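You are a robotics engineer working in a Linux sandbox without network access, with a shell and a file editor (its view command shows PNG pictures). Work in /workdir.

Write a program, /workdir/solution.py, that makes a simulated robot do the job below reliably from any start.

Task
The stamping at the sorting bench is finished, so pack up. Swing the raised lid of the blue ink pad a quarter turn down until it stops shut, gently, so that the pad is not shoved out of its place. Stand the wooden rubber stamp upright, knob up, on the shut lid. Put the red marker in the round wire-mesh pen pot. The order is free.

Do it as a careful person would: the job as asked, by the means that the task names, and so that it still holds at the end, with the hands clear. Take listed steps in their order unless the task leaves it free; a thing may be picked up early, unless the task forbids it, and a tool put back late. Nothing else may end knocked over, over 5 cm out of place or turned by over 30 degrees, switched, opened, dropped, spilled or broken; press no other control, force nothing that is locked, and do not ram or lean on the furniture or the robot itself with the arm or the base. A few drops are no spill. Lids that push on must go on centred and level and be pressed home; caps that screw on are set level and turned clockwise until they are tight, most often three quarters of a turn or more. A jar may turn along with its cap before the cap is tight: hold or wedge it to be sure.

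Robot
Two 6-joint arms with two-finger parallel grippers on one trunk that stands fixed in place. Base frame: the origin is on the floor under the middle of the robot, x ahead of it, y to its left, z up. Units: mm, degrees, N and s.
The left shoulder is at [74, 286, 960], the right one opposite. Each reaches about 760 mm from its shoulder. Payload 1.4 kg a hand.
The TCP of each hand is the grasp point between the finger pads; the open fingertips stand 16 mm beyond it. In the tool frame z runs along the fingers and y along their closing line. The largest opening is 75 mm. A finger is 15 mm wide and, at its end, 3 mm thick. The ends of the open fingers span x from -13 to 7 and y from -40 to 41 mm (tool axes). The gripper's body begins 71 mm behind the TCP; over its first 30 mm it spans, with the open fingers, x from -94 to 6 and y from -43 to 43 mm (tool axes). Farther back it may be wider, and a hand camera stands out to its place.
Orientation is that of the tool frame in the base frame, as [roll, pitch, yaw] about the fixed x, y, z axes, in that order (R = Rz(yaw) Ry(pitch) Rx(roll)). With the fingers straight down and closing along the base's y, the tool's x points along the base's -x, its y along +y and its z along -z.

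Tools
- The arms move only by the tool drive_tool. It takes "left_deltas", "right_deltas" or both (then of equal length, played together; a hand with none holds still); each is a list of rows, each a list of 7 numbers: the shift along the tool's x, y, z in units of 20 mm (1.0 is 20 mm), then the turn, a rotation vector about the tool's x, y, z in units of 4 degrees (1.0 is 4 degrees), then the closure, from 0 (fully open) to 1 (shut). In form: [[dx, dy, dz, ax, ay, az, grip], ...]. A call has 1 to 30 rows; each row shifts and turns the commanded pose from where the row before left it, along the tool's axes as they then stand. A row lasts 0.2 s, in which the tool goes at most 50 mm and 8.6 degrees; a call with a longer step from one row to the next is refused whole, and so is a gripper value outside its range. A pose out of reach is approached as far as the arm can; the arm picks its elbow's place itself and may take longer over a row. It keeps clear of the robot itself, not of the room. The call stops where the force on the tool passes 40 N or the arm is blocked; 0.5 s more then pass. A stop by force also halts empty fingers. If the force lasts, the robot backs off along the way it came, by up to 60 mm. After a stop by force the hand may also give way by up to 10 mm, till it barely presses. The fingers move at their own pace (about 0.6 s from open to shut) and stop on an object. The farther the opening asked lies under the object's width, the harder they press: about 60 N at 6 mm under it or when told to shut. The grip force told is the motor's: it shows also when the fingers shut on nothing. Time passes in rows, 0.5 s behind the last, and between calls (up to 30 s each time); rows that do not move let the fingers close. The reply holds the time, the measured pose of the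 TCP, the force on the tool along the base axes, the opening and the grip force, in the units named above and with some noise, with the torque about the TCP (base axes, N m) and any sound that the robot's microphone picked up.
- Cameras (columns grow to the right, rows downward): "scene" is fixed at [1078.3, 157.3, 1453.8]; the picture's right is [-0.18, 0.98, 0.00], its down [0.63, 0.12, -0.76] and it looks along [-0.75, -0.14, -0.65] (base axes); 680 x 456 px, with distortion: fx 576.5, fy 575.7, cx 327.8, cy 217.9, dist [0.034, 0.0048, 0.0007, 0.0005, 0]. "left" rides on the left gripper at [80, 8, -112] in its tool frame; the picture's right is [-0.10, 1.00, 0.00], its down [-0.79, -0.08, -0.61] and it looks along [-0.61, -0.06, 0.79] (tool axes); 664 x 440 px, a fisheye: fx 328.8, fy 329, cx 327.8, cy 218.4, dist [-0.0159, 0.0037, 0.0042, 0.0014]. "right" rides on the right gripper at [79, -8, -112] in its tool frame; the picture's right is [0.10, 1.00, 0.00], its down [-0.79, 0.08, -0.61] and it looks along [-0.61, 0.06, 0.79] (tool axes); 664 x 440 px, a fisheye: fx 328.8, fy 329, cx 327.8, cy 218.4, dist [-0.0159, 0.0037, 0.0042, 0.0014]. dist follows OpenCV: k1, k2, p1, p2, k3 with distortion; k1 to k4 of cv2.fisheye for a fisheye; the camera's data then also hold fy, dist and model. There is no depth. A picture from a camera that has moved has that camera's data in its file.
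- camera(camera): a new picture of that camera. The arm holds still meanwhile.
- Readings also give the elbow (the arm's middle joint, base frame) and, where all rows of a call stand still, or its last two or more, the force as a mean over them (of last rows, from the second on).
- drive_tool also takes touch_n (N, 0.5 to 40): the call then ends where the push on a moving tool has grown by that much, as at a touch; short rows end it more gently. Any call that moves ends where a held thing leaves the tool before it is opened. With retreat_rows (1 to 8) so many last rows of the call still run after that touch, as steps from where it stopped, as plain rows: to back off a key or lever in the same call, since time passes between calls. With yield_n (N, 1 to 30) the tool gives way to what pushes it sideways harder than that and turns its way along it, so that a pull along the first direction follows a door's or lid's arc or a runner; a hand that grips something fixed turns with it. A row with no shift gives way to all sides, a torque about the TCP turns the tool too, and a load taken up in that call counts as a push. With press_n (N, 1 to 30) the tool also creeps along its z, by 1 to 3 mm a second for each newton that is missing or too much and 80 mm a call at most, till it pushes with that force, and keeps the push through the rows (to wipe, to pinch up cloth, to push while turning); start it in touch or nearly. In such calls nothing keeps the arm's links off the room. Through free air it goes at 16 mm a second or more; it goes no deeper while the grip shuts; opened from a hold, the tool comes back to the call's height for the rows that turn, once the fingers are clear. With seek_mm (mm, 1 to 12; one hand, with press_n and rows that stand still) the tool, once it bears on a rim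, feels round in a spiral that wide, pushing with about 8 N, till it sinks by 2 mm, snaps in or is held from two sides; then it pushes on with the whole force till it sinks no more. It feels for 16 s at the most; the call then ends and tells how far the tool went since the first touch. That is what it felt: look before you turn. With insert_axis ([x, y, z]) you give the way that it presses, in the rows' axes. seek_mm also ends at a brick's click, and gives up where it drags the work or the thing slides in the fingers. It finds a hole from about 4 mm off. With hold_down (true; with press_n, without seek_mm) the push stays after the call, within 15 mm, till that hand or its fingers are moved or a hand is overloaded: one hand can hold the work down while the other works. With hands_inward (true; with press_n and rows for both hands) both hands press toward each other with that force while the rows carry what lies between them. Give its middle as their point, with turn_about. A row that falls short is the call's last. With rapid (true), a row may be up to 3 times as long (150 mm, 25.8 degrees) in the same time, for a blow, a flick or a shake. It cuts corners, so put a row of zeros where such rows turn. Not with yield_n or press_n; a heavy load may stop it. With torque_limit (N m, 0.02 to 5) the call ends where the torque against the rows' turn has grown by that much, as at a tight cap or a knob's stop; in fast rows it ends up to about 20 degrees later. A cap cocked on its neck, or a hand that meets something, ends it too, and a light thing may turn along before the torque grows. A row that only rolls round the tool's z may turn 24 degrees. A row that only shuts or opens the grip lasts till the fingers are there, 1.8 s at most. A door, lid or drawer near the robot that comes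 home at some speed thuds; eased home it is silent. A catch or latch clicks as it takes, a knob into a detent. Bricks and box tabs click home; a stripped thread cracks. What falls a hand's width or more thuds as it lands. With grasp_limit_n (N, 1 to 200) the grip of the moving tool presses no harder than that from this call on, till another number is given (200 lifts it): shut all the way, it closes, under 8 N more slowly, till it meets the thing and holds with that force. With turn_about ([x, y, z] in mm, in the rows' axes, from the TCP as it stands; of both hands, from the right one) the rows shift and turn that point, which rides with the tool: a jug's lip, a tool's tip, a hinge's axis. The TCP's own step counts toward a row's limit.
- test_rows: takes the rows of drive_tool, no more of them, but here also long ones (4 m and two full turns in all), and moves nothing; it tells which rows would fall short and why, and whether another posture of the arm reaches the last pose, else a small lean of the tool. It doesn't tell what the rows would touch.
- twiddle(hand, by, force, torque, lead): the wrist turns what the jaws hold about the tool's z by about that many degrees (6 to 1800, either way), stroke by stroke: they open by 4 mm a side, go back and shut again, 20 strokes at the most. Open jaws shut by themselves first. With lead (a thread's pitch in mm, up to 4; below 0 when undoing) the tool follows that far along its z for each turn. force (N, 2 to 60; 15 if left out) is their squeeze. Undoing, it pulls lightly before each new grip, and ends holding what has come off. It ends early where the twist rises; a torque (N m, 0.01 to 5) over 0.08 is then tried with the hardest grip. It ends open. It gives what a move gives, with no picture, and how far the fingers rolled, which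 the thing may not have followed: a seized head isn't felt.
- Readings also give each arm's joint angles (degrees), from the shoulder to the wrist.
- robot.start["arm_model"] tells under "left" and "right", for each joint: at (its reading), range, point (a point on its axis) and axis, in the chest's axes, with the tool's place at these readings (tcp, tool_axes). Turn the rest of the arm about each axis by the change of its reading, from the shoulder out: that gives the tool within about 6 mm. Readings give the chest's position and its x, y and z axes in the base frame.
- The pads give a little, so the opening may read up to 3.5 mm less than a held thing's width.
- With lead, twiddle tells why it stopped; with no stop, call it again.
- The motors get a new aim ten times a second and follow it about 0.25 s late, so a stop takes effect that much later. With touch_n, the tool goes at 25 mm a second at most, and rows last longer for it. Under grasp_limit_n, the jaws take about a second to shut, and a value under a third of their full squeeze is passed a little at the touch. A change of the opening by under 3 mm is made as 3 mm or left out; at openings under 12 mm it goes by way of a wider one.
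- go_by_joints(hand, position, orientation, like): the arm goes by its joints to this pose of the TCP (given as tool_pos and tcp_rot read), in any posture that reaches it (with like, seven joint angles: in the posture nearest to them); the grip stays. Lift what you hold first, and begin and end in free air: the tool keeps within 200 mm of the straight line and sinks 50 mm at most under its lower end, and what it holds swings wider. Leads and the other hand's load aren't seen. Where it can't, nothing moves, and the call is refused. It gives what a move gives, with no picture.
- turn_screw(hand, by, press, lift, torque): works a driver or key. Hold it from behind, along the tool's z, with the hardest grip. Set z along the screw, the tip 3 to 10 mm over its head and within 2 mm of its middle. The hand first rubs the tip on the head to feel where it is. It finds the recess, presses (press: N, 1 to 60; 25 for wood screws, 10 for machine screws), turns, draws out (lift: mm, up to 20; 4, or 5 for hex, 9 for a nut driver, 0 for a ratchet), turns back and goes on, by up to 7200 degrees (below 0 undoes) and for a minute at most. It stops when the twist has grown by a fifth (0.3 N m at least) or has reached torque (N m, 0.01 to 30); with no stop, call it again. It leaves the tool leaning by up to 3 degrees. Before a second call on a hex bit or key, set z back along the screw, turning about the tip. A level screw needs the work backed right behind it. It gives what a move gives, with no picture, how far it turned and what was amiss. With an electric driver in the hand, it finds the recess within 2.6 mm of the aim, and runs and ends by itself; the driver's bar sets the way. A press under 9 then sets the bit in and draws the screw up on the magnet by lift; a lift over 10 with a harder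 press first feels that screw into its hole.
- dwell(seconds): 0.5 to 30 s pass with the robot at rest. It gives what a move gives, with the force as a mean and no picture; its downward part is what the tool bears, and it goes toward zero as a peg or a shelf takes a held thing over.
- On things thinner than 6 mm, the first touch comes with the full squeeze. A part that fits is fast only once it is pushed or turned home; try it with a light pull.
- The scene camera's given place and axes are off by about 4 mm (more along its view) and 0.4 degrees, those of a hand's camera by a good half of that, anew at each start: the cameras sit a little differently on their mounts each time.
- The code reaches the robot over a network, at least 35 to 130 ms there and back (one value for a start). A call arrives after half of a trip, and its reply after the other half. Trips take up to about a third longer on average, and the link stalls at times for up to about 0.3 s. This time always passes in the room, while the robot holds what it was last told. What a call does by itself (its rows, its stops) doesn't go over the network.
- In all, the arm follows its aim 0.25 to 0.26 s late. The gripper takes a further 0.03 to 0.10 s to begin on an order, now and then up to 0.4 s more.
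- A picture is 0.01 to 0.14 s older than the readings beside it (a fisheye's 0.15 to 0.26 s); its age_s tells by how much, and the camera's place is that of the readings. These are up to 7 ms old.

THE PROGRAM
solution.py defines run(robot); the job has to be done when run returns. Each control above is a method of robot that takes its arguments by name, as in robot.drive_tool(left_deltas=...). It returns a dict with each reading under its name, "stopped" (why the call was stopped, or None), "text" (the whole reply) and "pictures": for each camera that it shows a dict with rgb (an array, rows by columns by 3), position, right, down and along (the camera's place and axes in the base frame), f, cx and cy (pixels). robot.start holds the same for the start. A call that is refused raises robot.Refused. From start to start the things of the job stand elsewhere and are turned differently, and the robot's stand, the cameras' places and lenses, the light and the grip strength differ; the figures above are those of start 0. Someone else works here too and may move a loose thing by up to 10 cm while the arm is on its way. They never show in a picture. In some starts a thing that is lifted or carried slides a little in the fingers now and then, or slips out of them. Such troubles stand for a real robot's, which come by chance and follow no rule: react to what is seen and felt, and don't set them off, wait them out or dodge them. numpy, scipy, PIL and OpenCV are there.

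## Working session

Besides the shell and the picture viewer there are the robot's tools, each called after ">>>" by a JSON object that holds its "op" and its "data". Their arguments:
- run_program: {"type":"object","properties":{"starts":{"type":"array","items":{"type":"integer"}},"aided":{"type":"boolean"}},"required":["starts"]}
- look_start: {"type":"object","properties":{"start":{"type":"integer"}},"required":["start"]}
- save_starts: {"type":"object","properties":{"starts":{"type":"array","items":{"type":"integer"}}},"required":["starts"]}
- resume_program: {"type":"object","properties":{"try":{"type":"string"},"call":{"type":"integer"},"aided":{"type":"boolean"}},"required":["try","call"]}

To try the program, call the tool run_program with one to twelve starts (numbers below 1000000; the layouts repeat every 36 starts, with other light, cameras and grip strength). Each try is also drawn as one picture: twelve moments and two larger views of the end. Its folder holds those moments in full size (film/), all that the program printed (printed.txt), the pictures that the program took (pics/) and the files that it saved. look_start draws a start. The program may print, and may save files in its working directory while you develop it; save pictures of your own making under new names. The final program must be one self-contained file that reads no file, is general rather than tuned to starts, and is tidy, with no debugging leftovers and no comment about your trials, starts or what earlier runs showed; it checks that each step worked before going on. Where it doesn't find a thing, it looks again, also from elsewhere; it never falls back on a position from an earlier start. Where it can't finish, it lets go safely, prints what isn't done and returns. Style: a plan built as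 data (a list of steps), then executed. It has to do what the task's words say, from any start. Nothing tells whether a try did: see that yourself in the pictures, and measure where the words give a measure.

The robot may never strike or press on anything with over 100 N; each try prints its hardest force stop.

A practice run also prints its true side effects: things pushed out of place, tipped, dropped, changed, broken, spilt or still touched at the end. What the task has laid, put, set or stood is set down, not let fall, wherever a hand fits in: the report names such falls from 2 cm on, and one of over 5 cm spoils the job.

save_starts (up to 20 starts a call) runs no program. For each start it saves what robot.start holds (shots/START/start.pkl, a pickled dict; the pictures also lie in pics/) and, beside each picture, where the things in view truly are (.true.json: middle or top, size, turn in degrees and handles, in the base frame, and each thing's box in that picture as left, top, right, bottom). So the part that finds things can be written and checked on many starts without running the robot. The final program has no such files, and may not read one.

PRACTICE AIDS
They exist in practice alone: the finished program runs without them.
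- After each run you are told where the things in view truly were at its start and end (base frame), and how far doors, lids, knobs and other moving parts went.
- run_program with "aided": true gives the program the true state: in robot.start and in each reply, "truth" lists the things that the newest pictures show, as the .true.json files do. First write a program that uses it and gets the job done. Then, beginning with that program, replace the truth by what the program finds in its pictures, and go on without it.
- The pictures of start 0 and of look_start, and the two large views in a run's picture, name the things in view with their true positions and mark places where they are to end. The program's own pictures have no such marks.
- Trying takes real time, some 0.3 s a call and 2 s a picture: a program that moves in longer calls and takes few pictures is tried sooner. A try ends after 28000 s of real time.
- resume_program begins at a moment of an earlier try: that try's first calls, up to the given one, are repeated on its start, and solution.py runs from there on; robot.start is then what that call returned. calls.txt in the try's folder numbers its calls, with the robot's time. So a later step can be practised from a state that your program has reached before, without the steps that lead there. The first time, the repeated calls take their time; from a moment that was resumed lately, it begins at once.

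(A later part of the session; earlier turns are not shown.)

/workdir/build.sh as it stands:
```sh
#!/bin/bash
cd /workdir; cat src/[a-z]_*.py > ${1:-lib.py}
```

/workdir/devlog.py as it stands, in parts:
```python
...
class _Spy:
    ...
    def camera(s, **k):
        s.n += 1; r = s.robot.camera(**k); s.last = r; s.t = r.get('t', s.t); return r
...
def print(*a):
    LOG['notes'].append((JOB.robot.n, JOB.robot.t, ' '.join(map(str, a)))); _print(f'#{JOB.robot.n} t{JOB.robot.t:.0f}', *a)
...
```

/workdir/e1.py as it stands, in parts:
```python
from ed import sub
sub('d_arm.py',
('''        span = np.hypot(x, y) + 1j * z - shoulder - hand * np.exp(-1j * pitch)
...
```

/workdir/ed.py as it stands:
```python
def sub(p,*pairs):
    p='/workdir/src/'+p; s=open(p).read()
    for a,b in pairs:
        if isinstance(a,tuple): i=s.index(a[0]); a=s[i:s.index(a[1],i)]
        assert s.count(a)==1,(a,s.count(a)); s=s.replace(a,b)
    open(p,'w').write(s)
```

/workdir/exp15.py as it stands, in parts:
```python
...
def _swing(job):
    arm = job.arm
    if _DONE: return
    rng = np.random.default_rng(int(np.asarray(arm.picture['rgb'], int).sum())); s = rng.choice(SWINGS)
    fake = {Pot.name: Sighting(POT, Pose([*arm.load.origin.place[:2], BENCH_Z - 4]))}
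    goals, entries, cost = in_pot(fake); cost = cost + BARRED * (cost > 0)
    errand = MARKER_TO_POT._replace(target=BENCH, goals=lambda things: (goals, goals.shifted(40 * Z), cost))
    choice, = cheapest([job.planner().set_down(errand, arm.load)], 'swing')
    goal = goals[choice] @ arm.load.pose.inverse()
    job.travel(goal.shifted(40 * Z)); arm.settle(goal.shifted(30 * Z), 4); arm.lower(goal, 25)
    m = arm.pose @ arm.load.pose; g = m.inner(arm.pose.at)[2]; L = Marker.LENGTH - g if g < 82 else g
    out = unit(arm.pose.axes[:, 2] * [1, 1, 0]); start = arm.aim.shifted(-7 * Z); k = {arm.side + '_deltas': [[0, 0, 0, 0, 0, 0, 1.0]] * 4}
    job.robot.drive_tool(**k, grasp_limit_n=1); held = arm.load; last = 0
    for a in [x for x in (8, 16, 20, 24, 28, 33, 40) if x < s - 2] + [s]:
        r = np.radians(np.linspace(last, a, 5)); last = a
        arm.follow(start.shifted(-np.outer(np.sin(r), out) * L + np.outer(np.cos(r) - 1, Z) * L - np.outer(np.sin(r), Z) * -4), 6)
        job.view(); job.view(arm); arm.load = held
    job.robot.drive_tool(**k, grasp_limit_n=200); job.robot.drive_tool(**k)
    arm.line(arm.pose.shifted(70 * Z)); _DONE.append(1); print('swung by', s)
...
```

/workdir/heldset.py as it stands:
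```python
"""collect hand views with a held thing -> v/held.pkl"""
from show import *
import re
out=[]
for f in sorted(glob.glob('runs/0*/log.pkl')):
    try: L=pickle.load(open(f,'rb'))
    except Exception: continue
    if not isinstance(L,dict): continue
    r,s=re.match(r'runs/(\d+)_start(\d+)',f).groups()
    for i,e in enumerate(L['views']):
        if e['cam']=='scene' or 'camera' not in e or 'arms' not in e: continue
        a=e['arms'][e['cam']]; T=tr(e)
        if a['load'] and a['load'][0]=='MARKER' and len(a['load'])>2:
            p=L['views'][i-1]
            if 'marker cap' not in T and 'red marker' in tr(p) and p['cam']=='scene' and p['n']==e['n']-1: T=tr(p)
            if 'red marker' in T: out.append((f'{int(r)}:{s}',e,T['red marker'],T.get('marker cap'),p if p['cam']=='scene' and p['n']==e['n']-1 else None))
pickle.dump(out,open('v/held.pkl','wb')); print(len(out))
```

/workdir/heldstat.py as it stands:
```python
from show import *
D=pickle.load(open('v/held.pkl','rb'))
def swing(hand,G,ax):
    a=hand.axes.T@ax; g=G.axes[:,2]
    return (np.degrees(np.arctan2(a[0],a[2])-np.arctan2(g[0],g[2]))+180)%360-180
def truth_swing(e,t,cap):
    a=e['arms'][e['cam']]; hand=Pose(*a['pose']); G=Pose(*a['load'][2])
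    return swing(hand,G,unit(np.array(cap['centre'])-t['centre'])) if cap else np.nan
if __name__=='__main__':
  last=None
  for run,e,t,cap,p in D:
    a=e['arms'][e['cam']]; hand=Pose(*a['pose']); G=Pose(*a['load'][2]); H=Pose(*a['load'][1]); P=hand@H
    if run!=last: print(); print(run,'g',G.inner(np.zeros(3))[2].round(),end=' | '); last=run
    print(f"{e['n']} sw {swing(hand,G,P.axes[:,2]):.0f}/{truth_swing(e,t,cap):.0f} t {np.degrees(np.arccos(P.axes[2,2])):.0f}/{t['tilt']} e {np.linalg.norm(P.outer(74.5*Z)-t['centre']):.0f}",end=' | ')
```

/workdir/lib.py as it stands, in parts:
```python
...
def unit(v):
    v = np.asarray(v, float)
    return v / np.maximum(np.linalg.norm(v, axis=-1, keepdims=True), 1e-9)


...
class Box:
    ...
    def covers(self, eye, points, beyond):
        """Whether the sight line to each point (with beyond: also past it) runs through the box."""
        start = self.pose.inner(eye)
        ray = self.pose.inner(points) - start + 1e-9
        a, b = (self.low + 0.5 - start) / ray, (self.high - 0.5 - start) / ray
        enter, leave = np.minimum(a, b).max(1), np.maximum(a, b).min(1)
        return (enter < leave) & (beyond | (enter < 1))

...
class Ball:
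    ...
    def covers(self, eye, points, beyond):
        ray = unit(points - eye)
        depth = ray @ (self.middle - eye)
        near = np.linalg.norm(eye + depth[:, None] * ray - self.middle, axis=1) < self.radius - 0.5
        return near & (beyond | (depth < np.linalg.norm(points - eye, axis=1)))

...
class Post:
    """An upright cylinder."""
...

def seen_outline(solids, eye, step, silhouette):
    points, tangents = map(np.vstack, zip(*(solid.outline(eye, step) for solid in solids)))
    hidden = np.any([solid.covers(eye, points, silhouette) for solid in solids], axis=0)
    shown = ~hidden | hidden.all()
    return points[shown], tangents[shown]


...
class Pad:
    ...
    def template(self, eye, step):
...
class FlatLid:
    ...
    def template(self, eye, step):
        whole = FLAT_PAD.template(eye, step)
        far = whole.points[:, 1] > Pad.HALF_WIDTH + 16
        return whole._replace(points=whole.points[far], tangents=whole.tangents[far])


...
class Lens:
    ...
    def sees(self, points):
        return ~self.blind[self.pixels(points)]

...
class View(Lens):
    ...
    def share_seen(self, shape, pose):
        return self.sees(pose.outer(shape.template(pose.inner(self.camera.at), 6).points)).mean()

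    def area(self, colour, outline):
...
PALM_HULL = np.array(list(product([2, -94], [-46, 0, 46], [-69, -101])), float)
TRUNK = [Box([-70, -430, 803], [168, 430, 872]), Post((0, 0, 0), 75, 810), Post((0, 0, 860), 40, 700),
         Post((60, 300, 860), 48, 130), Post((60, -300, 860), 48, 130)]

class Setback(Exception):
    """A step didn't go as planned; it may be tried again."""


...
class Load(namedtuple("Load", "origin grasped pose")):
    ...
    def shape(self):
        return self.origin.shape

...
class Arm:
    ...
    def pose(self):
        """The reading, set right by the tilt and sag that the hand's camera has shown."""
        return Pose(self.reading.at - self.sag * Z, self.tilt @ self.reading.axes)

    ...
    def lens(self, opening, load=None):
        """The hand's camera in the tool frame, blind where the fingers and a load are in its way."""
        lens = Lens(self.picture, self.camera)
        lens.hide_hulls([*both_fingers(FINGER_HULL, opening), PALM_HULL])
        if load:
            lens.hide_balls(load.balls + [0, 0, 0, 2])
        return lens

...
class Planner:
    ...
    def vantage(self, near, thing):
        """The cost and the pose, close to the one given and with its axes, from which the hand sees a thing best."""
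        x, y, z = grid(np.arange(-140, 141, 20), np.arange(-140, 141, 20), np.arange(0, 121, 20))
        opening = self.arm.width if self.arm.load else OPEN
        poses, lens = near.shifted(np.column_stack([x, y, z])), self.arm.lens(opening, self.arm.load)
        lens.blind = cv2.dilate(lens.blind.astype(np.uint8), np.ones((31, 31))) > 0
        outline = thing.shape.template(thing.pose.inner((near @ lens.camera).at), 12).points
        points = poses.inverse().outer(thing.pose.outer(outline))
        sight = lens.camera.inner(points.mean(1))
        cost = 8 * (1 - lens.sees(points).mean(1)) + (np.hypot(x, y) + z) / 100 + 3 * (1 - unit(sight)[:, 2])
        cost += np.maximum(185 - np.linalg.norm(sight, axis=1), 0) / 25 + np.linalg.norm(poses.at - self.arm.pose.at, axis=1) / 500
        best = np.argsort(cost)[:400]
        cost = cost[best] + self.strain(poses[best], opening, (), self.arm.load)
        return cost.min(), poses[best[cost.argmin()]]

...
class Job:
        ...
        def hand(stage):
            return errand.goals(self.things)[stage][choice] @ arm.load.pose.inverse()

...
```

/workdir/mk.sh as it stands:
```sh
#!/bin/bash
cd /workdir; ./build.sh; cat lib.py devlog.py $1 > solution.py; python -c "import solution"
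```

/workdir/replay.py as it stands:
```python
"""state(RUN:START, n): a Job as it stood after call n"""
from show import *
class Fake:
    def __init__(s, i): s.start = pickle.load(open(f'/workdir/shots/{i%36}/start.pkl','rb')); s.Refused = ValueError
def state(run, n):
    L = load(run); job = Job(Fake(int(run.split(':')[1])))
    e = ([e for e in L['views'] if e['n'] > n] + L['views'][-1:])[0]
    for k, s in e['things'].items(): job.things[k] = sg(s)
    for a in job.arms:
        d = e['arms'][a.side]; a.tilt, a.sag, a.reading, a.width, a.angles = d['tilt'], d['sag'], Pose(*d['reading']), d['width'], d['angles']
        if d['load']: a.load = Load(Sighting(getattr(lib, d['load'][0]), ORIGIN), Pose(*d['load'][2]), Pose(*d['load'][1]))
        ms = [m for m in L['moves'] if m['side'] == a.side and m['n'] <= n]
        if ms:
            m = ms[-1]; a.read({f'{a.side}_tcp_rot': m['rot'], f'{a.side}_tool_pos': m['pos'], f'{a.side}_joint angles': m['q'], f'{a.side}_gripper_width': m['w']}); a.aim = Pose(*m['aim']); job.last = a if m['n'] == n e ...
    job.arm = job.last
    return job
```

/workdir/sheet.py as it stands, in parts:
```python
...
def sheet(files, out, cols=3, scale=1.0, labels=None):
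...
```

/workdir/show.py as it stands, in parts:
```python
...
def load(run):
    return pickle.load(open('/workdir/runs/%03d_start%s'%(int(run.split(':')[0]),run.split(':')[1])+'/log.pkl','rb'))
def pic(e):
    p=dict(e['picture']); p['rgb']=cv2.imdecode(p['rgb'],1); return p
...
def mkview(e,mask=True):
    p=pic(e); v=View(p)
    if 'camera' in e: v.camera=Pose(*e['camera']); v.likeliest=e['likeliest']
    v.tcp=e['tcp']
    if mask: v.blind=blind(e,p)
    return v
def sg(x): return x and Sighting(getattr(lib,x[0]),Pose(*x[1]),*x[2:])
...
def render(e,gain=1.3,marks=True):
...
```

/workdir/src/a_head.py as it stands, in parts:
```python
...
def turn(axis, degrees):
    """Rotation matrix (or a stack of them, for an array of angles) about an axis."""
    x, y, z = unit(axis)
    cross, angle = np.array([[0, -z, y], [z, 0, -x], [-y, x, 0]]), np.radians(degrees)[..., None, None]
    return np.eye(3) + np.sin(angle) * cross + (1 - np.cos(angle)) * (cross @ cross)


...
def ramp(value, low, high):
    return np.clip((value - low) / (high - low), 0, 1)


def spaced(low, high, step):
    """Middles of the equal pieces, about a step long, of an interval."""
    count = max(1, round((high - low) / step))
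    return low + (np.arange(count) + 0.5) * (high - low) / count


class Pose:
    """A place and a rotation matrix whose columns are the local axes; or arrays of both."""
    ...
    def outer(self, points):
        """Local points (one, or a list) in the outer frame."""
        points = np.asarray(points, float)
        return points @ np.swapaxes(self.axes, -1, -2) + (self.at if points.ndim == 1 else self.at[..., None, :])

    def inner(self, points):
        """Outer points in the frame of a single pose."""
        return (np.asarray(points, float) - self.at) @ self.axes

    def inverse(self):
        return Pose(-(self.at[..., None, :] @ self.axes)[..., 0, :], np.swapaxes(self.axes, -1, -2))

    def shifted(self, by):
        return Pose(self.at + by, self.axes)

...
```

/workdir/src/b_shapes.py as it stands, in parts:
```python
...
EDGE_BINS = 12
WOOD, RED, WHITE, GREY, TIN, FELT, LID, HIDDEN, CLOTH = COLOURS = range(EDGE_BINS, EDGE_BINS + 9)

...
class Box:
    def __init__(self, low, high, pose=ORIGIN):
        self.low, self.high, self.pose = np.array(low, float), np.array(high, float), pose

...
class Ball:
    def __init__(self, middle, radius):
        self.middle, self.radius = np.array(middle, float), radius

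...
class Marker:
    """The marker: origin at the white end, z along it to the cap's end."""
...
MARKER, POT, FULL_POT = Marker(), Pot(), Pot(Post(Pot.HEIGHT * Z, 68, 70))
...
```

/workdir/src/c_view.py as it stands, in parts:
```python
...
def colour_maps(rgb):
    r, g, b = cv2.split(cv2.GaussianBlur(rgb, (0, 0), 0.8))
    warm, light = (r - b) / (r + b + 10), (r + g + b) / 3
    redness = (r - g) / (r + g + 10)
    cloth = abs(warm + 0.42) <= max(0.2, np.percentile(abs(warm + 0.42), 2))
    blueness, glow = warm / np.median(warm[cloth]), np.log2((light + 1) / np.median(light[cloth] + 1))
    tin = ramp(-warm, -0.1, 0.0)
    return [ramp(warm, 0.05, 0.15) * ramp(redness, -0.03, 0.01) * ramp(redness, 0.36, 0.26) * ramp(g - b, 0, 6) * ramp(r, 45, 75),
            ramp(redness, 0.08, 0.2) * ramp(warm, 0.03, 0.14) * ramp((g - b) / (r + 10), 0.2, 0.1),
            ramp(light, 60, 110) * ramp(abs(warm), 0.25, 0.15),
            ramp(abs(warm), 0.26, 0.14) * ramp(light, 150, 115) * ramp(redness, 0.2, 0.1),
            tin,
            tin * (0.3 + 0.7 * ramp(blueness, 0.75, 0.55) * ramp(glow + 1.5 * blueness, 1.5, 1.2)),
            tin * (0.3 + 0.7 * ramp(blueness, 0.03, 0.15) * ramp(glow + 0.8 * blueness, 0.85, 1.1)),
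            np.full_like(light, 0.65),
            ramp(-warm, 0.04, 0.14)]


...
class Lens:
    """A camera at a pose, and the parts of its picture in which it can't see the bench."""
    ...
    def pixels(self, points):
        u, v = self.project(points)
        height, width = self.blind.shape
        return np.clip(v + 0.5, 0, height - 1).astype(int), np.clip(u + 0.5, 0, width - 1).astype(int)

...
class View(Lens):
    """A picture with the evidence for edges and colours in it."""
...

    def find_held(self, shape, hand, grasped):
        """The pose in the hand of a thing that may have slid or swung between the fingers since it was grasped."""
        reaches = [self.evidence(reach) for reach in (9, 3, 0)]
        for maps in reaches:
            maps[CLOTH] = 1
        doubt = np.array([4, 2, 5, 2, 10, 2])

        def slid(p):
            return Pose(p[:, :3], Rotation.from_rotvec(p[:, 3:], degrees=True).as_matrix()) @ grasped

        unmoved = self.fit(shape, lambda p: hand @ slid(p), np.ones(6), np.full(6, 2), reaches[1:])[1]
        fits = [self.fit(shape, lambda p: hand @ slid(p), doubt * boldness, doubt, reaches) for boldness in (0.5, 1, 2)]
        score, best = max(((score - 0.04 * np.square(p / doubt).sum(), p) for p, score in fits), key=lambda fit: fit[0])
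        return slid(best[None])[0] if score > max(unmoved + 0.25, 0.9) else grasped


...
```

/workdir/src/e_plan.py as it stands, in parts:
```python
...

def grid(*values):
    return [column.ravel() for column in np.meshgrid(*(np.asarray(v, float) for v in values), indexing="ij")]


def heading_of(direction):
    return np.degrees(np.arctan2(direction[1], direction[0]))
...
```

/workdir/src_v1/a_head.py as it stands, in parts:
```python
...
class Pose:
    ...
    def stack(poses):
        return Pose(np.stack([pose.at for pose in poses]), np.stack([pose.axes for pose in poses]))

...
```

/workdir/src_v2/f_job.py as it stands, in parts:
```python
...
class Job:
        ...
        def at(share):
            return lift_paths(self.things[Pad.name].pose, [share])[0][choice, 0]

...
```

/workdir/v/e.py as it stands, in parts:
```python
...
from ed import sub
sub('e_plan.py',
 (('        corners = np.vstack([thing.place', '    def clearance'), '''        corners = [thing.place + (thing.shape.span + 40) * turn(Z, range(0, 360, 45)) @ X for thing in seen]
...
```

```bash
cd /workdir && export OMP_NUM_THREADS=1 OPENBLAS_NUM_THREADS=1 && cat > e2.py <<'EOF'
from ed import sub
sub('b_shapes.py',
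('WOOD, RED, WHITE, GREY, TIN, FELT, LID, HIDDEN, CLOTH = COLOURS = range(EDGE_BINS, EDGE_BINS + 9)','WOOD, RED, SHADED_RED, WHITE, GREY, TIN, FELT, LID, HIDDEN, CLOTH = COLOURS = range(EDGE_BINS, EDGE_BINS + 10)'))
sub('c_view.py',
('''    tin = ramp(-warm, -0.1, 0.0)
''','''    tin, red = ramp(-warm, -0.1, 0.0), ramp(redness, 0.08, 0.2) * ramp((g - b) / (r + 10), 0.2, 0.1)
'''),
('''            ramp(redness, 0.08, 0.2) * ramp(warm, 0.03, 0.14) * ramp((g - b) / (r + 10), 0.2, 0.1),
''','''            red * ramp(warm, 0.03, 0.14),
            red,
'''),
('''    def find_held(self, shape, hand, grasped):
        """The pose in the hand of a thing that may have slid or swung between the fingers since it was grasped."""
''','''    def find_held_marker(self, hand, grasped):
        """The marker stays in the plane between the fingers, where each of a fan of sight lines
        meets its white end, its red barrel or neither. That tells its pose even when it points at the camera."""
        eye, bearings = hand.inner(self.camera.at), np.arange(-56, -1, 0.25)
        fan = eye * [1, 0, 1] + 175 * turn(Y, bearings) @ Z + np.outer(range(-8, 9, 2), Y)[:, None]
        white, red = (self.maps[colour][self.pixels(hand.outer(fan))].max(0) for colour in (WHITE, SHADED_RED))
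        swing, slide, shift = grid(np.arange(-69, 70, 1.5), range(-18, 19, 3), np.arange(-4.5, 5, 1.5))
        pivot, along = grasped.outer(grasped.inner(10 * Z)[2] * Z), grasped.axes[:, 2]
        poses = Pose(pivot, turn(Y, swing)) @ grasped.shifted(np.outer(slide, along) + np.outer(shift, np.cross(Y, along)) - pivot)
        ends, flank = np.array([0, *Marker.BARREL, Marker.LENGTH]), (Marker.RADIUS - 0.5) * np.cross(Y, poses.axes[..., 2])
        x, _, z = np.moveaxis(poses.outer(np.outer(ends, Z))[:, :, None] + np.stack([flank, -flank], 1)[:, None] - eye, -1, 0)
        corners = np.degrees(np.arctan2(x, z))
        corners = np.concatenate([corners[:, :-1], corners[:, 1:]], -1)
        met = (corners.min(-1, keepdims=True) < bearings) & (bearings < corners.max(-1, keepdims=True))
        level = poses.inverse().outer(eye)[:, 2:]
        nearest = np.where(met, abs(level - np.clip(level, ends[:-1], ends[1:]))[..., None], np.inf).argmin(1)
        evidence = (met[:, 0] & (nearest == 0)) @ (1.3 * white - 1) + (nearest == 1) @ (1.6 * red - 0.6)
        return poses[np.argmax(evidence - abs(swing) / 12 - np.square(slide / 6) - np.square(shift / 2.5))]

    def find_held(self, shape, hand, grasped):
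        """The pose in the hand of a thing that may have slid or swung between the fingers since it was grasped."""
        if shape is MARKER:
            return self.find_held_marker(hand, grasped)
'''))
sub('e_plan.py',('''def grid(*values):
    return [column.ravel() for column in np.meshgrid(*(np.asarray(v, float) for v in values), indexing="ij")]


''',''))
sub('a_head.py',('''def spaced(low, high, step):''','''def grid(*values):
    return [column.ravel() for column in np.meshgrid(*(np.asarray(v, float) for v in values), indexing="ij")]


def spaced(low, high, step):'''))
EOF
python e2.py && ./build.sh && cat > heldeval.py <<'EOF'
from heldstat import *
import time
E=[]; t0=time.time()
for run,e,t,cap,p in D:
    a=e['arms'][e['cam']]; hand=Pose(*a['pose']); G=Pose(*a['load'][2])
    v=View.__new__(View); Lens.__init__(v,pic(e),Pose(*e['camera'])); v.maps={k:m for k,m in zip(COLOURS,colour_maps(np.float32(v.picture['rgb'])))}
    H=v.find_held_marker(hand,G); s=swing(hand,G,(hand@H).axes[:,2])
    E.append((run,e['n'],s,truth_swing(e,t,cap),e['where'][-1],((hand@H).outer(74.5*Z)-t['centre'])[2],((hand@G).outer(74.5*Z)-t['centre'])[2],H.inner(np.zeros(3))[2]-G.inner(np.zeros(3))[2]))
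U=[x for x in E if int(x[0].split(':')[0])<47 and x[0]!='44:53']
un=np.array([x[2] for x in U]); print('unswung mean %.1f sd %.1f max %.0f'%(un.mean(),un.std(),abs(un).max()))
C=np.array([x[5:] for x in U if x[4]=='confirm']); print('z err new/old/slide mean',C.mean(0),'sd',C.std(0),'max',abs(C).max(0))
print([(x[0],x[1],round(x[2]),x[3] if np.isnan(x[3]) else round(x[3]),round(x[5])) for x in E if x not in U])
print('%.2fs'%((time.time()-t0)/len(D)))
EOF
python heldeval.py
```

```text
unswung mean -0.5 sd 1.2 max 3
z err new/old/slide mean [ 0.79192212  2.72349804 -1.85296774] sd [5.31027385 6.08739522 2.89955759] max [14.05956332 18.17870398  8.44681319]
[('44:53', 63, 26, 25, 13), ('44:53', 66, 26, 31, 12), ('44:53', 94, 26, nan, 10), ('47:0', 49, 0, 5, -9), ('47:0', 52, 3, 9, -11), ('47:0', 55, 8, 13, -10), ('47:0', 64, 8, 5, 7), ('47:0', 67, 8, 8, 1), ('47:0', 93, 6, 9, 0), ('47:3', 38, 6, 2, 15), ('47:3', 41, 14, 10, 15), ('47:3', 44, 16, 13, 18), ('47:3', 47, 24, 17, 16), ('47:3', 50, 27, 22, 14), ('47:3', 53, 38, 32, 14), ('47:3', 56, 44, 37, 13), ('47:3', 65, 42, 41, -9), ('47:3', 68, 40, 40, -6), ('47:3', 98, 42, 41, -6), ('47:3', 101, 40, 39, -5), ('47:3', 133, 42, 40, -6), ('47:3', 136, 40, 40, -6), ('47:3', 225, 2, -2, 9), ('47:3', 228, 2, 2, 6), ('47:3', 249, 2, 2, 8), ('48:13', 46, 4, 2, 4), ('48:13', 49, 12, 10, 4), ('48:13', 52, 18, 13, 1), ('48:13', 55, 24, 18, 8), ('48:13', 58, 25, 23, 7), ('48:13', 61, 36, 32, 8), ('48:13', 64, 46, 41, 4), ('48:13', 67, 54, 49, 2), ('48:20', 47, 8, 11, 8), ('48:20', 50, 14, 19, 10), ('48:20', 53, 21, 24, 0), ('48:20', 56, 26, 27, 2), ('48:20', 59, 30, 32, 2), ('48:20', 62, 30, 38, -5), ('48:20', 65, 40, 43, -4), ('48:20', 68, 51, 53, -6), ('48:7', 48, 4, 4, 11), ('48:7', 51, 15, 12, 10), ('48:7', 54, 20, 16, 13), ('48:7',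 57, 22, 20, 13), ('48:7', 60, 34, 31, 12), ('48:7', 63, 40, 37, 9), ('48:7', 66, 48, 44, 13), ('48:7', 69, 57, 55, 13)]
0.08s
```

```bash
cd /workdir && export OMP_NUM_THREADS=1 OPENBLAS_NUM_THREADS=1 && python show.py 44:49 finds 100 235 | grep -v "glance" | grep -v " any None" | cut -c1-230; python show.py 44:49 finds 120 182 | grep -E "PAD" | grep " any None" | cut -c1-230;  python show.py 44:49 moves 120 150 | cut -c1-150 | awk 'NR%2==1'
```

```text
105 right check_marker/look again FULL_POT share 1.0 -> ('FULL_POT', [467, -71, 722], 2.13, 'tilt', 1.4, 'sag', 0.8) off 4 {} ['area 756']
110 right pick/look again STAMP share 1.0 -> ('STAMP', [138, -516, 740], 3.07, 'tilt', 0.4, 'sag', 0.8) off 1 {} 
114 right pick/confirm again STAMP share 1.0 -> ('STAMP', [137, -517, 740], 3.11, 'tilt', 0.5, 'sag', -0.7) off 2 {} 
117 right pick/confirm again STAMP share 1.0 -> ('STAMP', [136, -518, 740], 3.01, 'tilt', 0.6, 'sag', -0.1) off 1 {} 
121 right pick/confirm again STAMP share 1.0 -> ('STAMP', [136, -518, 740], 3.02, 'tilt', 0.2, 'sag', -0.2) off 0 {} 
127 right set_down/look again SHUT_PAD share 1.0 -> None off None {} 
157 right pick/look again STAMP share 1.0 -> ('STAMP', [139, -517, 740], 3.18, 'tilt', 1.1, 'sag', 1.4) off 7 {} 
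161 right pick/confirm again STAMP share 1.0 -> ('STAMP', [137, -518, 740], 3.14, 'tilt', 0.7, 'sag', -2.1) off 3 {} 
164 right pick/confirm again STAMP share 1.0 -> ('STAMP', [137, -518, 740], 3.01, 'tilt', 0.4, 'sag', 0.9) off 1 {} 
172 right pick/confirm again STAMP share 1.0 -> ('STAMP', [136, -518, 740], 3.0, 'tilt', 0.6, 'sag', -0.0) off 1 {} 
178 right set_down/look again SHUT_PAD share 1.0 -> None off None {} 
209 right pick/look again STAMP share 1.0 -> ('STAMP', [136, -517, 740], 2.53, 'tilt', 1.8, 'sag', 5.6) off 5 {} 
213 right pick/confirm again STAMP share 1.0 -> ('STAMP', [138, -519, 740], 2.34, 'tilt', 0.7, 'sag', -3.5) off 3 {} 
216 right pick/confirm again STAMP share 1.0 -> ('STAMP', [141, -522, 740], 2.0, 'tilt', 2.0, 'sag', -4.0) off 5 {} 
223 right pick/confirm again STAMP share 1.0 -> ('STAMP', [138, -522, 740], 1.97, 'tilt', 1.1, 'sag', 1.3) off 4 {} 
229 right set_down/look again SHUT_PAD share 0.95 -> ('SHUT_PAD', [223, -457, 728], 0.87, 'tilt', 1.4, 'sag', -0.6) off 1 {} 
232 right set_down/confirm again SHUT_PAD share 0.78 -> ('SHUT_PAD', [228, -457, 728], 0.95, 'tilt', 1.3, 'sag', -1.4) off 4 {} 
120 scene confirm/glance any None share None -> ('SHUT_PAD', [214, -459, 728], 1.18, 'tilt', 0.1, 'sag', 0.0) off None {'SHUT_PAD': 1.18} 
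124 scene set_down/glance any None share None -> ('SHUT_PAD', [214, -458, 728], 1.28, 'tilt', 0.1, 'sag', 0.1) off None {'SHUT_PAD': 1.28} 
127 right set_down/look any None share None -> ('SHUT_PAD', [237, -498, 728], 0.34, 'tilt', 7.0, 'sag', -0.9) off None {'SHUT_PAD': 0.34} 
150 scene do/locate any None share None -> ('SHUT_PAD', [213, -459, 728], 1.66, 'tilt', 0.1, 'sag', 0.0) off None {'SHUT_PAD': 1.66} 
152 right locate/search any None share None -> ('SHUT_PAD', [225, -455, 728], 1.49, 'tilt', 1.8, 'sag', -3.1) off None {'SHUT_PAD': 1.49} 
156 scene look/glance any None share None -> ('SHUT_PAD', [214, -460, 728], 1.45, 'tilt', 0.0, 'sag', 0.0) off None {'SHUT_PAD': 1.45} 
160 scene confirm/glance any None share None -> ('SHUT_PAD', [214, -460, 728], 1.19, 'tilt', 0.0, 'sag', 0.0) off None {'SHUT_PAD': 1.19} 
163 scene confirm/glance any None share None -> ('SHUT_PAD', [214, -460, 728], 1.12, 'tilt', 0.0, 'sag', 0.0) off None {'SHUT_PAD': 1.12} 
171 scene confirm/glance any None share None -> ('SHUT_PAD', [214, -458, 728], 1.17, 'tilt', 0.1, 'sag', 0.0) off None {'SHUT_PAD': 1.17} 
175 scene set_down/glance any None share None -> ('SHUT_PAD', [214, -458, 728], 1.28, 'tilt', 0.1, 'sag', 0.0) off None {'SHUT_PAD': 1.28} 
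178 right set_down/look any None share None -> ('SHUT_PAD', [235, -496, 728], 0.45, 'tilt', 8.0, 'sag', -1.2) off None {'SHUT_PAD': 0.45} 
122 227.3 r 7 do/pick/grip [142.2, -514.0, 777.8] lag [-1.0, -1.9, 2.0] 0.5 F [2, 1, 2] w 29.2  
125 236.2 r 23 set_down/face/travel [140.3, -489.0, 819.9] lag [-1.1, -0.2, 1.4] 0.8 F [1, -3, 0] w 29.2  
132 248.4 r 22 put_back/set_down/travel [142.6, -516.1, 817.7] lag [0.1, -1.3, 4.2] 0.5 F [0, 0, 2] w 29.2  
134 250.2 r 2 put_back/set_down/lower [142.2, -515.2, 804.7] lag [-0.2, -1.2, 3.3] 0.6 F [0, 0, 1] w 29.2  
136 251.9 r 1 put_back/set_down/lower [141.8, -515.8, 789.4] lag [-1.2, -2.0, 1.9] 0.3 F [1, 0, 1] w 29.2  
138 253.5 r 1 put_back/set_down/lower [142.1, -515.4, 783.9] lag [-1.3, -2.5, 3.1] 0.2 F [0, 0, 1] w 29.2  
140 255.0 r 1 put_back/set_down/lower [142.0, -514.9, 778.5] lag [-1.6, -2.3, 3.7] 0.3 F [0, 0, 1] w 29.2  
142 256.5 r 1 put_back/set_down/lower [142.5, -515.3, 777.0] lag [-1.2, -2.7, 8.2] 0.3 F [-1, 3, 9] w 29.2  
144 258.2 r 2 put_back/set_down/lower [142.4, -515.1, 777.3] lag [-1.4, -2.5, 3.5] 0.3 F [0, 0, 4] w 29.2  
146 261.8 r 6 set_down/let_go/grip [142.3, -515.0, 777.5] lag [-1.5, -2.4, 3.7] 0.2 F [0, 0, -1] w 56.2  
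148 265.1 r 4 put_back/set_down/let_go [143.2, -509.6, 872.6] lag [-0.7, 3.0, -1.2] 0.7 F [0, 0, -1] w 56.2  
```

```bash
cd /workdir && export OMP_NUM_THREADS=1 OPENBLAS_NUM_THREADS=1 && python - <<'EOF'
from show import *
L=load('44:49'); print([(e['n'],e['cam'],e['where'][-1]) for e in L['views'] if 120<e['n']<235])
EOF
```

```text
[(121, 'right', 'confirm'), (124, 'scene', 'glance'), (126, 'scene', 'glance'), (127, 'right', 'look'), (129, 'scene', 'glance'), (130, 'scene', 'glance'), (131, 'scene', 'glance'), (150, 'scene', 'locate'), (152, 'right', 'search'), (154, 'right', 'search'), (156, 'scene', 'glance'), (157, 'right', 'look'), (160, 'scene', 'glance'), (161, 'right', 'confirm'), (163, 'scene', 'glance'), (164, 'right', 'confirm'), (171, 'scene', 'glance'), (172, 'right', 'confirm'), (175, 'scene', 'glance'), (177, 'scene', 'glance'), (178, 'right', 'look'), (180, 'scene', 'glance'), (181, 'scene', 'glance'), (182, 'scene', 'glance'), (202, 'scene', 'locate'), (204, 'right', 'search'), (206, 'right', 'search'), (208, 'scene', 'glance'), (209, 'right', 'look'), (212, 'scene', 'glance'), (213, 'right', 'confirm'), (215, 'scene', 'glance'), (216, 'right', 'confirm'), (222, 'scene', 'glance'), (223, 'right', 'confirm'), (226, 'scene', 'glance'), (228, 'scene', 'glance'), (229, 'right', 'look'), (231, 'scene', 'glance'), (232, 'right', 'confirm')]
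```

```bash
cd /workdir && export OMP_NUM_THREADS=1 OPENBLAS_NUM_THREADS=1 && python show.py 44:49 views "[127,178,229,152]" 1
```

```text
[127, 152, 178, 229]
```

View /workdir/v/s.png

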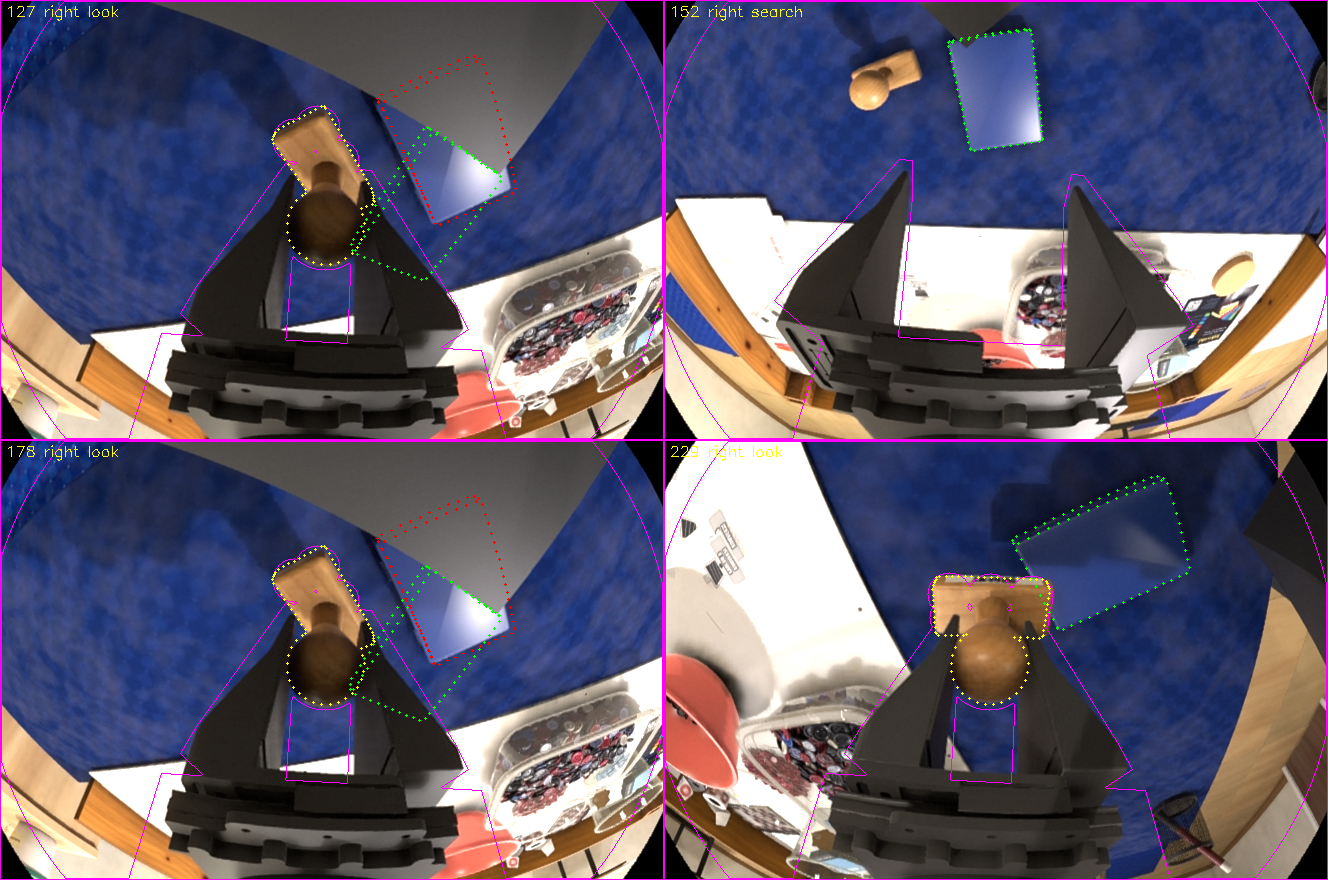

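```bash
cd /workdir && export OMP_NUM_THREADS=1 OPENBLAS_NUM_THREADS=1 && cat > e3.py <<'EOF'
from ed import sub
sub('b_shapes.py',
('enter, leave = np.minimum(a, b).max(1), np.maximum(a, b).min(1)','enter, leave = np.minimum(a, b).max(-1), np.maximum(a, b).min(-1)'),
('''def seen_outline(solids''','''CROSSBEAM = Box([-70, -430, 803], [168, 430, 872])
TRUNK = [CROSSBEAM, Post((0, 0, 0), 75, 810), Post((0, 0, 860), 40, 700), Post((60, 300, 860), 48, 130), Post((60, -300, 860), 48, 130)]


def seen_outline(solids'''))
sub('d_arm.py',(('TRUNK = [Box(','\n\nclass Setback'),''))
sub('c_view.py',
('''        return self.sees(pose.outer(shape.template(pose.inner(self.camera.at), 6).points)).mean()
''','''        outline = pose.outer(shape.template(pose.inner(self.camera.at), 6).points)
        return np.mean(self.sees(outline) & ~CROSSBEAM.covers(self.camera.at, outline, False))
'''))
sub('e_plan.py',
('''        outline = thing.shape.template(thing.pose.inner((near @ lens.camera).at), 12).points
        points = poses.inverse().outer(thing.pose.outer(outline))
        sight = lens.camera.inner(points.mean(1))
        cost = 8 * (1 - lens.sees(points).mean(1)) + (np.hypot(x, y) + z) / 100 + 3 * (1 - unit(sight)[:, 2])
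''','''        outline = thing.pose.outer(thing.shape.template(thing.pose.inner((near @ lens.camera).at), 12).points)
        points = poses.inverse().outer(outline)
        seen = lens.sees(points) & ~CROSSBEAM.covers((poses @ lens.camera).at[:, None], outline, False)
        sight = lens.camera.inner(points.mean(1))
        cost = 8 * (1 - seen.mean(1)) + (np.hypot(x, y) + z) / 100 + 3 * (1 - unit(sight)[:, 2])
'''))
EOF
python e3.py && ./build.sh && grep -n -A3 "^PALM_HULL" lib.py && python - <<'EOF'
from replay import *
L=load('44:49'); ims=[]
for e in L['views']:
    if e['n'] in (127,152):
        v=mkview(e); im=render(e,marks=False)
        x,y=grid(range(0,400,6),range(-650,-250,6)); P=np.column_stack([x,y,0*x+725])
        c=CROSSBEAM.covers(v.camera.at,P,False); r,cc=v.pixels(P[c]); im[r,cc]=(0,255,0); ims.append(im)
        s=sg(e['things']['ink pad']) if 'ink pad' in e['things'] else None
        print(v.camera.at, s and v.share_seen(s.shape,s.pose))
sheet(ims,'v/s.png',cols=2,scale=0.8)
EOF
```

```text
626:PALM_HULL = np.array(list(product([2, -94], [-46, 0, 46], [-69, -101])), float)
627-
628-
629-class Setback(Exception):
[ 103.06852763 -418.62820901  930.01549692] 0.5416666666666666
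[ 152.59106936 -406.68543994 1025.59123431] None
```

View /workdir/v/s.png

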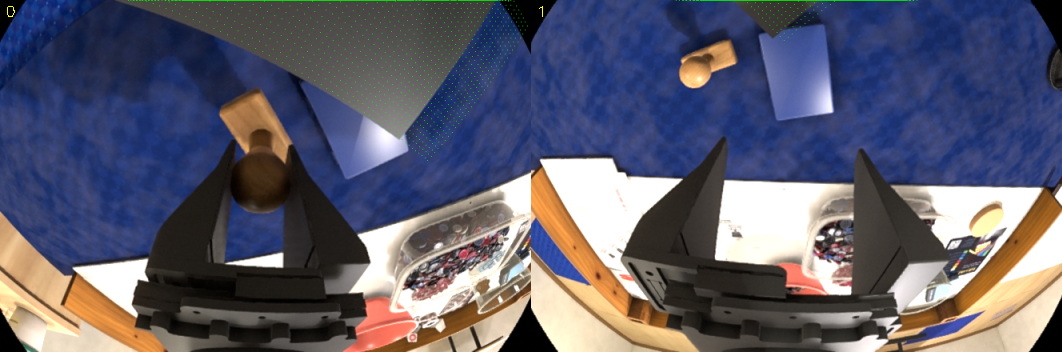

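```bash
cd /workdir && export OMP_NUM_THREADS=1 OPENBLAS_NUM_THREADS=1 && sed -i 's/        job.view(); job.view(arm); arm.load = held/        pass/; s/for a in \[x for x in (8, 16, 20, 24, 28, 33, 40) if x < s - 2\] + \[s\]:/for a in [s]:/; s/np.linspace(last, a, 5)/np.linspace(last, a, 12)/; s/^SWINGS = .*/SWINGS = [15, 19, 22, 25, 28, 31, 36, 42, 50]/' exp15.py && ./mk.sh exp15.py
```

```text
(no output)
```

>>> {"op": "run_program", "data": {"starts": [3,4,7,9,13,17,20,22], "aided": true}}

```text
start 3: the program ran to its end; ended at 160 s after 91 calls; force stops 0; side effects: none; picture: runs/049_start3/film.png
truly, at the start (base frame, mm): ink pad lid middle [422.0, -2.0, 764.0], turned to 85.0 degrees (shut 0.0, open 180.0); rubber stamp middle [354.0, -43.0, 759.0], turned -63.0 degrees; ink pad middle [459.0, -14.0, 726.0], turned 72.0 degrees; red marker middle [465.0, 105.0, 727.0], turned -90.0 degrees; pen pot middle [518.0, 249.0, 769.0], turned 79.0 degrees; marker cap middle [532.0, 105.0, 727.0], turned -90.0 degrees
truly, at the end (base frame, mm): ink pad lid middle [422.0, -2.0, 764.0], turned to 85.0 degrees (shut 0.0, open 180.0); rubber stamp middle [354.0, -43.0, 759.0], turned -63.0 degrees; ink pad middle [459.0, -14.0, 726.0], turned 72.0 degrees; red marker middle [512.0, 268.0, 804.0], turned -6.0 degrees; pen pot middle [518.0, 249.0, 769.0], turned 79.0 degrees
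truly, parts that move: ink pad lid turns from 0 (shut) to 180 (open) degrees: 85 at the start, 85 to 85 on the way, 85 at the end
#42 t83 swung by 36
#91 t160 All done.

start 4: the program ran to its end; ended at 144 s after 90 calls; force stops 0; side effects: none; picture: runs/049_start4/film.png
truly, at the start (base frame, mm): ink pad lid middle [414.0, -189.0, 764.0], turned to 85.0 degrees (shut 0.0, open 180.0); rubber stamp middle [333.0, -266.0, 759.0], turned 80.0 degrees; ink pad middle [433.0, -155.0, 726.0], turned 150.0 degrees; red marker middle [465.0, 55.0, 727.0], turned -90.0 degrees; pen pot middle [484.0, 246.0, 769.0], turned -96.0 degrees; marker cap middle [531.0, 55.0, 727.0], turned -90.0 degrees
truly, at the end (base frame, mm): ink pad lid middle [414.0, -189.0, 764.0], turned to 85.0 degrees (shut 0.0, open 180.0); rubber stamp middle [333.0, -266.0, 759.0], turned 80.0 degrees; ink pad middle [433.0, -155.0, 726.0], turned 150.0 degrees; red marker middle [489.0, 249.0, 814.0], turned 71.0 degrees; pen pot middle [484.0, 246.0, 769.0], turned -96.0 degrees
truly, parts that move: ink pad lid turns from 0 (shut) to 180 (open) degrees: 85 at the start, 85 to 85 on the way, 85 at the end
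#46 t84 swung by 19
#90 t144 All done.

start 7: the program ran to its end; ended at 176 s after 92 calls; force stops 0; side effects: none; picture: runs/049_start7/film.png
truly, at the start (base frame, mm): ink pad lid middle [457.0, -124.0, 764.0], turned to 85.0 degrees (shut 0.0, open 180.0); rubber stamp middle [328.0, -165.0, 759.0], turned 150.0 degrees; ink pad middle [418.0, -126.0, 726.0], turned -87.0 degrees; red marker middle [465.0, 5.0, 727.0], turned -90.0 degrees; pen pot middle [500.0, 90.0, 769.0], turned 180.0 degrees; marker cap middle [531.0, 5.0, 727.0], turned -90.0 degrees
truly, at the end (base frame, mm): ink pad lid middle [457.0, -124.0, 764.0], turned to 85.0 degrees (shut 0.0, open 180.0); rubber stamp middle [328.0, -165.0, 759.0], turned 150.0 degrees; ink pad middle [418.0, -126.0, 726.0], turned -87.0 degrees; red marker middle [501.0, 109.0, 803.0], turned -3.0 degrees; pen pot middle [500.0, 90.0, 769.0], turned 180.0 degrees
truly, parts that move: ink pad lid turns from 0 (shut) to 180 (open) degrees: 85 at the start, 85 to 85 on the way, 85 at the end
#48 t101 swung by 19
#92 t176 All done.

start 9: the program ran to its end; ended at 165 s after 93 calls; force stops 0; side effects: none; picture: runs/049_start9/film.png
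truly, at the start (base frame, mm): ink pad lid middle [495.0, -55.0, 764.0], turned to 85.0 degrees (shut 0.0, open 180.0); rubber stamp middle [314.0, -197.0, 759.0], turned -63.0 degrees; ink pad middle [496.0, -94.0, 726.0], turned 2.0 degrees; red marker middle [465.0, 105.0, 727.0], turned -90.0 degrees; pen pot middle [389.0, 275.0, 769.0], turned 102.0 degrees; marker cap middle [532.0, 105.0, 727.0], turned -90.0 degrees
truly, at the end (base frame, mm): ink pad lid middle [495.0, -55.0, 764.0], turned to 85.0 degrees (shut 0.0, open 180.0); rubber stamp middle [314.0, -197.0, 759.0], turned -63.0 degrees; ink pad middle [496.0, -94.0, 726.0], turned 2.0 degrees; red marker middle [389.0, 292.0, 803.0], turned -106.0 degrees; pen pot middle [389.0, 275.0, 769.0], turned 102.0 degrees; marker cap middle [391.0, 256.0, 746.0], turned -106.0 degrees
truly, parts that move: ink pad lid turns from 0 (shut) to 180 (open) degrees: 85 at the start, 85 to 85 on the way, 85 at the end
#48 t92 swung by 50
#93 t165 All done.

start 13: the program ran to its end; ended at 142 s after 91 calls; force stops 0; side effects: none; picture: runs/049_start13/film.png
truly, at the start (base frame, mm): ink pad lid middle [202.0, -490.0, 764.0], turned to 85.0 degrees (shut 0.0, open 180.0); rubber stamp middle [139.0, -519.0, 759.0], turned -116.0 degrees; ink pad middle [223.0, -457.0, 726.0], turned 147.0 degrees; red marker middle [403.0, -325.0, 727.0], turned -135.0 degrees; pen pot middle [467.0, -70.0, 769.0], turned 7.0 degrees; marker cap middle [450.0, -372.0, 727.0], turned -135.0 degrees; oblong clear tub middle [523.0, -536.0, 754.0], turned -137.0 degrees
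truly, at the end (base frame, mm): ink pad lid middle [202.0, -490.0, 764.0], turned to 85.0 degrees (shut 0.0, open 180.0); rubber stamp middle [139.0, -519.0, 759.0], turned -116.0 degrees; ink pad middle [223.0, -457.0, 726.0], turned 147.0 degrees; red marker middle [466.0, -64.0, 814.0], turned 121.0 degrees; pen pot middle [467.0, -70.0, 769.0], turned 7.0 degrees; oblong transfer offcut middle [335.0, -727.0, 725.0], its own corners [[342.0, -698.0, 724.0], [307.0, -736.0, 724.0], [327.0, -755.0, 724.0], [363.0, -717.0, 724.0]], 100% lying open; cut-out transfer middle [363.0, -731.0, 725.0], its own corners [[361.0, -695.0, 724.0], [327.0, -730.0, 726.0], [376.0, -753.0, 724.0], [385.0, -744.0, 724.0]], 100% lying open; oblong clear tub middle [523.0, -536.0, 754.0], turned -137.0 degrees; pointed transfer offcut middle [337.0, -776.0, 724.0], its own corners [[333.0, -758.0, 724.0], [333.0, -758.0, 724.0], [335.0, -792.0, 724.0], [352.0, -779.0, 724.0]], 100% lying open
truly, parts that move: ink pad lid turns from 0 (shut) to 180 (open) degrees: 85 at the start, 85 to 85 on the way, 85 at the end
#48 t82 swung by 19
#91 t142 All done.

start 17: the program ran to its end; ended at 148 s after 90 calls; force stops 0; side effects: none; picture: runs/049_start17/film.png
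truly, at the start (base frame, mm): ink pad lid middle [438.0, -139.0, 764.0], turned to 85.0 degrees (shut 0.0, open 180.0); rubber stamp middle [366.0, -25.0, 759.0], turned 109.0 degrees; ink pad middle [475.0, -128.0, 726.0], turned 107.0 degrees; red marker middle [515.0, 105.0, 727.0], turned -90.0 degrees; pen pot middle [559.0, 280.0, 769.0], turned -1.0 degrees; marker cap middle [582.0, 105.0, 727.0], turned -90.0 degrees
truly, at the end (base frame, mm): ink pad lid middle [438.0, -139.0, 764.0], turned to 85.0 degrees (shut 0.0, open 180.0); rubber stamp middle [366.0, -25.0, 759.0], turned 109.0 degrees; ink pad middle [475.0, -128.0, 726.0], turned 107.0 degrees; red marker middle [541.0, 264.0, 809.0], turned 69.0 degrees; pen pot middle [559.0, 280.0, 769.0], turned -1.0 degrees
truly, parts that move: ink pad lid turns from 0 (shut) to 180 (open) degrees: 85 at the start, 85 to 85 on the way, 85 at the end
#49 t88 swung by 25
#90 t148 All done.

start 20: the program ran to its end; ended at 149 s after 90 calls; force stops 0; side effects: none; picture: runs/049_start20/film.png
truly, at the start (base frame, mm): ink pad lid middle [297.0, -400.0, 764.0], turned to 85.0 degrees (shut 0.0, open 180.0); rubber stamp middle [166.0, -522.0, 759.0], turned 46.0 degrees; ink pad middle [277.0, -433.0, 726.0], turned -32.0 degrees; red marker middle [403.0, -325.0, 727.0], turned -135.0 degrees; pen pot middle [453.0, -42.0, 769.0], turned -102.0 degrees; marker cap middle [450.0, -372.0, 727.0], turned -135.0 degrees; oblong clear tub middle [523.0, -536.0, 754.0], turned -137.0 degrees
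truly, at the end (base frame, mm): ink pad lid middle [297.0, -400.0, 764.0], turned to 85.0 degrees (shut 0.0, open 180.0); rubber stamp middle [166.0, -522.0, 759.0], turned 46.0 degrees; ink pad middle [277.0, -433.0, 726.0], turned -32.0 degrees; red marker middle [443.0, -44.0, 814.0], turned 111.0 degrees; pen pot middle [453.0, -42.0, 769.0], turned -102.0 degrees; oblong transfer offcut middle [335.0, -727.0, 725.0], its own corners [[342.0, -698.0, 724.0], [307.0, -736.0, 724.0], [327.0, -755.0, 724.0], [363.0, -717.0, 724.0]], 100% lying open; cut-out transfer middle [363.0, -731.0, 725.0], its own corners [[361.0, -695.0, 724.0], [327.0, -730.0, 726.0], [376.0, -753.0, 724.0], [385.0, -744.0, 724.0]], 100% lying open; oblong clear tub middle [523.0, -536.0, 754.0], turned -137.0 degrees; pointed transfer offcut middle [337.0, -776.0, 724.0], its own corners [[333.0, -758.0, 724.0], [333.0, -758.0, 724.0], [335.0, -792.0, 724.0], [352.0, -779.0, 724.0]], 100% lying open
truly, parts that move: ink pad lid turns from 0 (shut) to 180 (open) degrees: 85 at the start, 85 to 85 on the way, 85 at the end
#49 t81 swung by 15
#90 t149 All done.

start 22: the program ran to its end; ended at 142 s after 81 calls; force stops 0; side effects: none; picture: runs/049_start22/film.png
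truly, at the start (base frame, mm): ink pad lid middle [560.0, -45.0, 764.0], turned to 85.0 degrees (shut 0.0, open 180.0); rubber stamp middle [377.0, -84.0, 759.0], turned 128.0 degrees; ink pad middle [537.0, -14.0, 726.0], turned -143.0 degrees; red marker middle [515.0, 105.0, 727.0], turned -90.0 degrees; pen pot middle [496.0, 242.0, 769.0], turned 57.0 degrees; marker cap middle [582.0, 105.0, 727.0], turned -90.0 degrees
truly, at the end (base frame, mm): ink pad lid middle [560.0, -45.0, 764.0], turned to 85.0 degrees (shut 0.0, open 180.0); rubber stamp middle [377.0, -84.0, 759.0], turned 128.0 degrees; ink pad middle [537.0, -14.0, 726.0], turned -143.0 degrees; red marker middle [499.0, 243.0, 814.0], turned 31.0 degrees; pen pot middle [496.0, 242.0, 769.0], turned 57.0 degrees
truly, parts that move: ink pad lid turns from 0 (shut) to 180 (open) degrees: 85 at the start, 85 to 85 on the way, 85 at the end
#41 t84 swung by 15
#81 t142 All done.
```

```bash
cd /workdir && export OMP_NUM_THREADS=1 OPENBLAS_NUM_THREADS=1 && python heldset.py && python heldstat.py | grep "^49" | cut -c1-500
```

```text
216
49:13 g 29.0 | 52 sw 16/13 t 164/167 e 7 | 55 sw 15/18 t 179/178 e 6 | 82 sw 16/17 t 178/177 e 4 | 
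49:17 g 29.0 | 53 sw 20/18 t 160/162 e 5 | 56 sw 20/21 t 171/170 e 4 | 81 sw 20/21 t 169/169 e 4 | 
49:20 g 29.0 | 54 sw 12/11 t 169/169 e 4 | 57 sw 12/15 t 179/178 e 6 | 81 sw 12/14 t 179/177 e 5 | 
49:22 g 29.0 | 45 sw 14/8 t 166/173 e 18 | 48 sw 14/14 t 179/177 e 4 | 72 sw 12/15 t 179/177 e 6 | 
49:3 g 17.0 | 48 sw 44/45 t 138/137 e 7 | 51 sw 44/42 t 162/163 e 10 | 83 sw 44/42 t 161/160 e 18 | 
49:4 g 29.0 | 50 sw 10/8 t 169/171 e 8 | 53 sw 10/12 t 179/178 e 8 | 81 sw 10/12 t 179/177 e 6 | 
49:7 g 17.0 | 54 sw 20/23 t 161/158 e 3 | 57 sw 21/21 t 169/168 e 3 | 83 sw 20/22 t 172/169 e 2 | 
49:9 g 29.0 | 54 sw 54/58 t 127/122 e 15 | 57 sw 56/56 t 160/159 e 7 | 85 sw 56/55 t 161/161 e 7 | 
```

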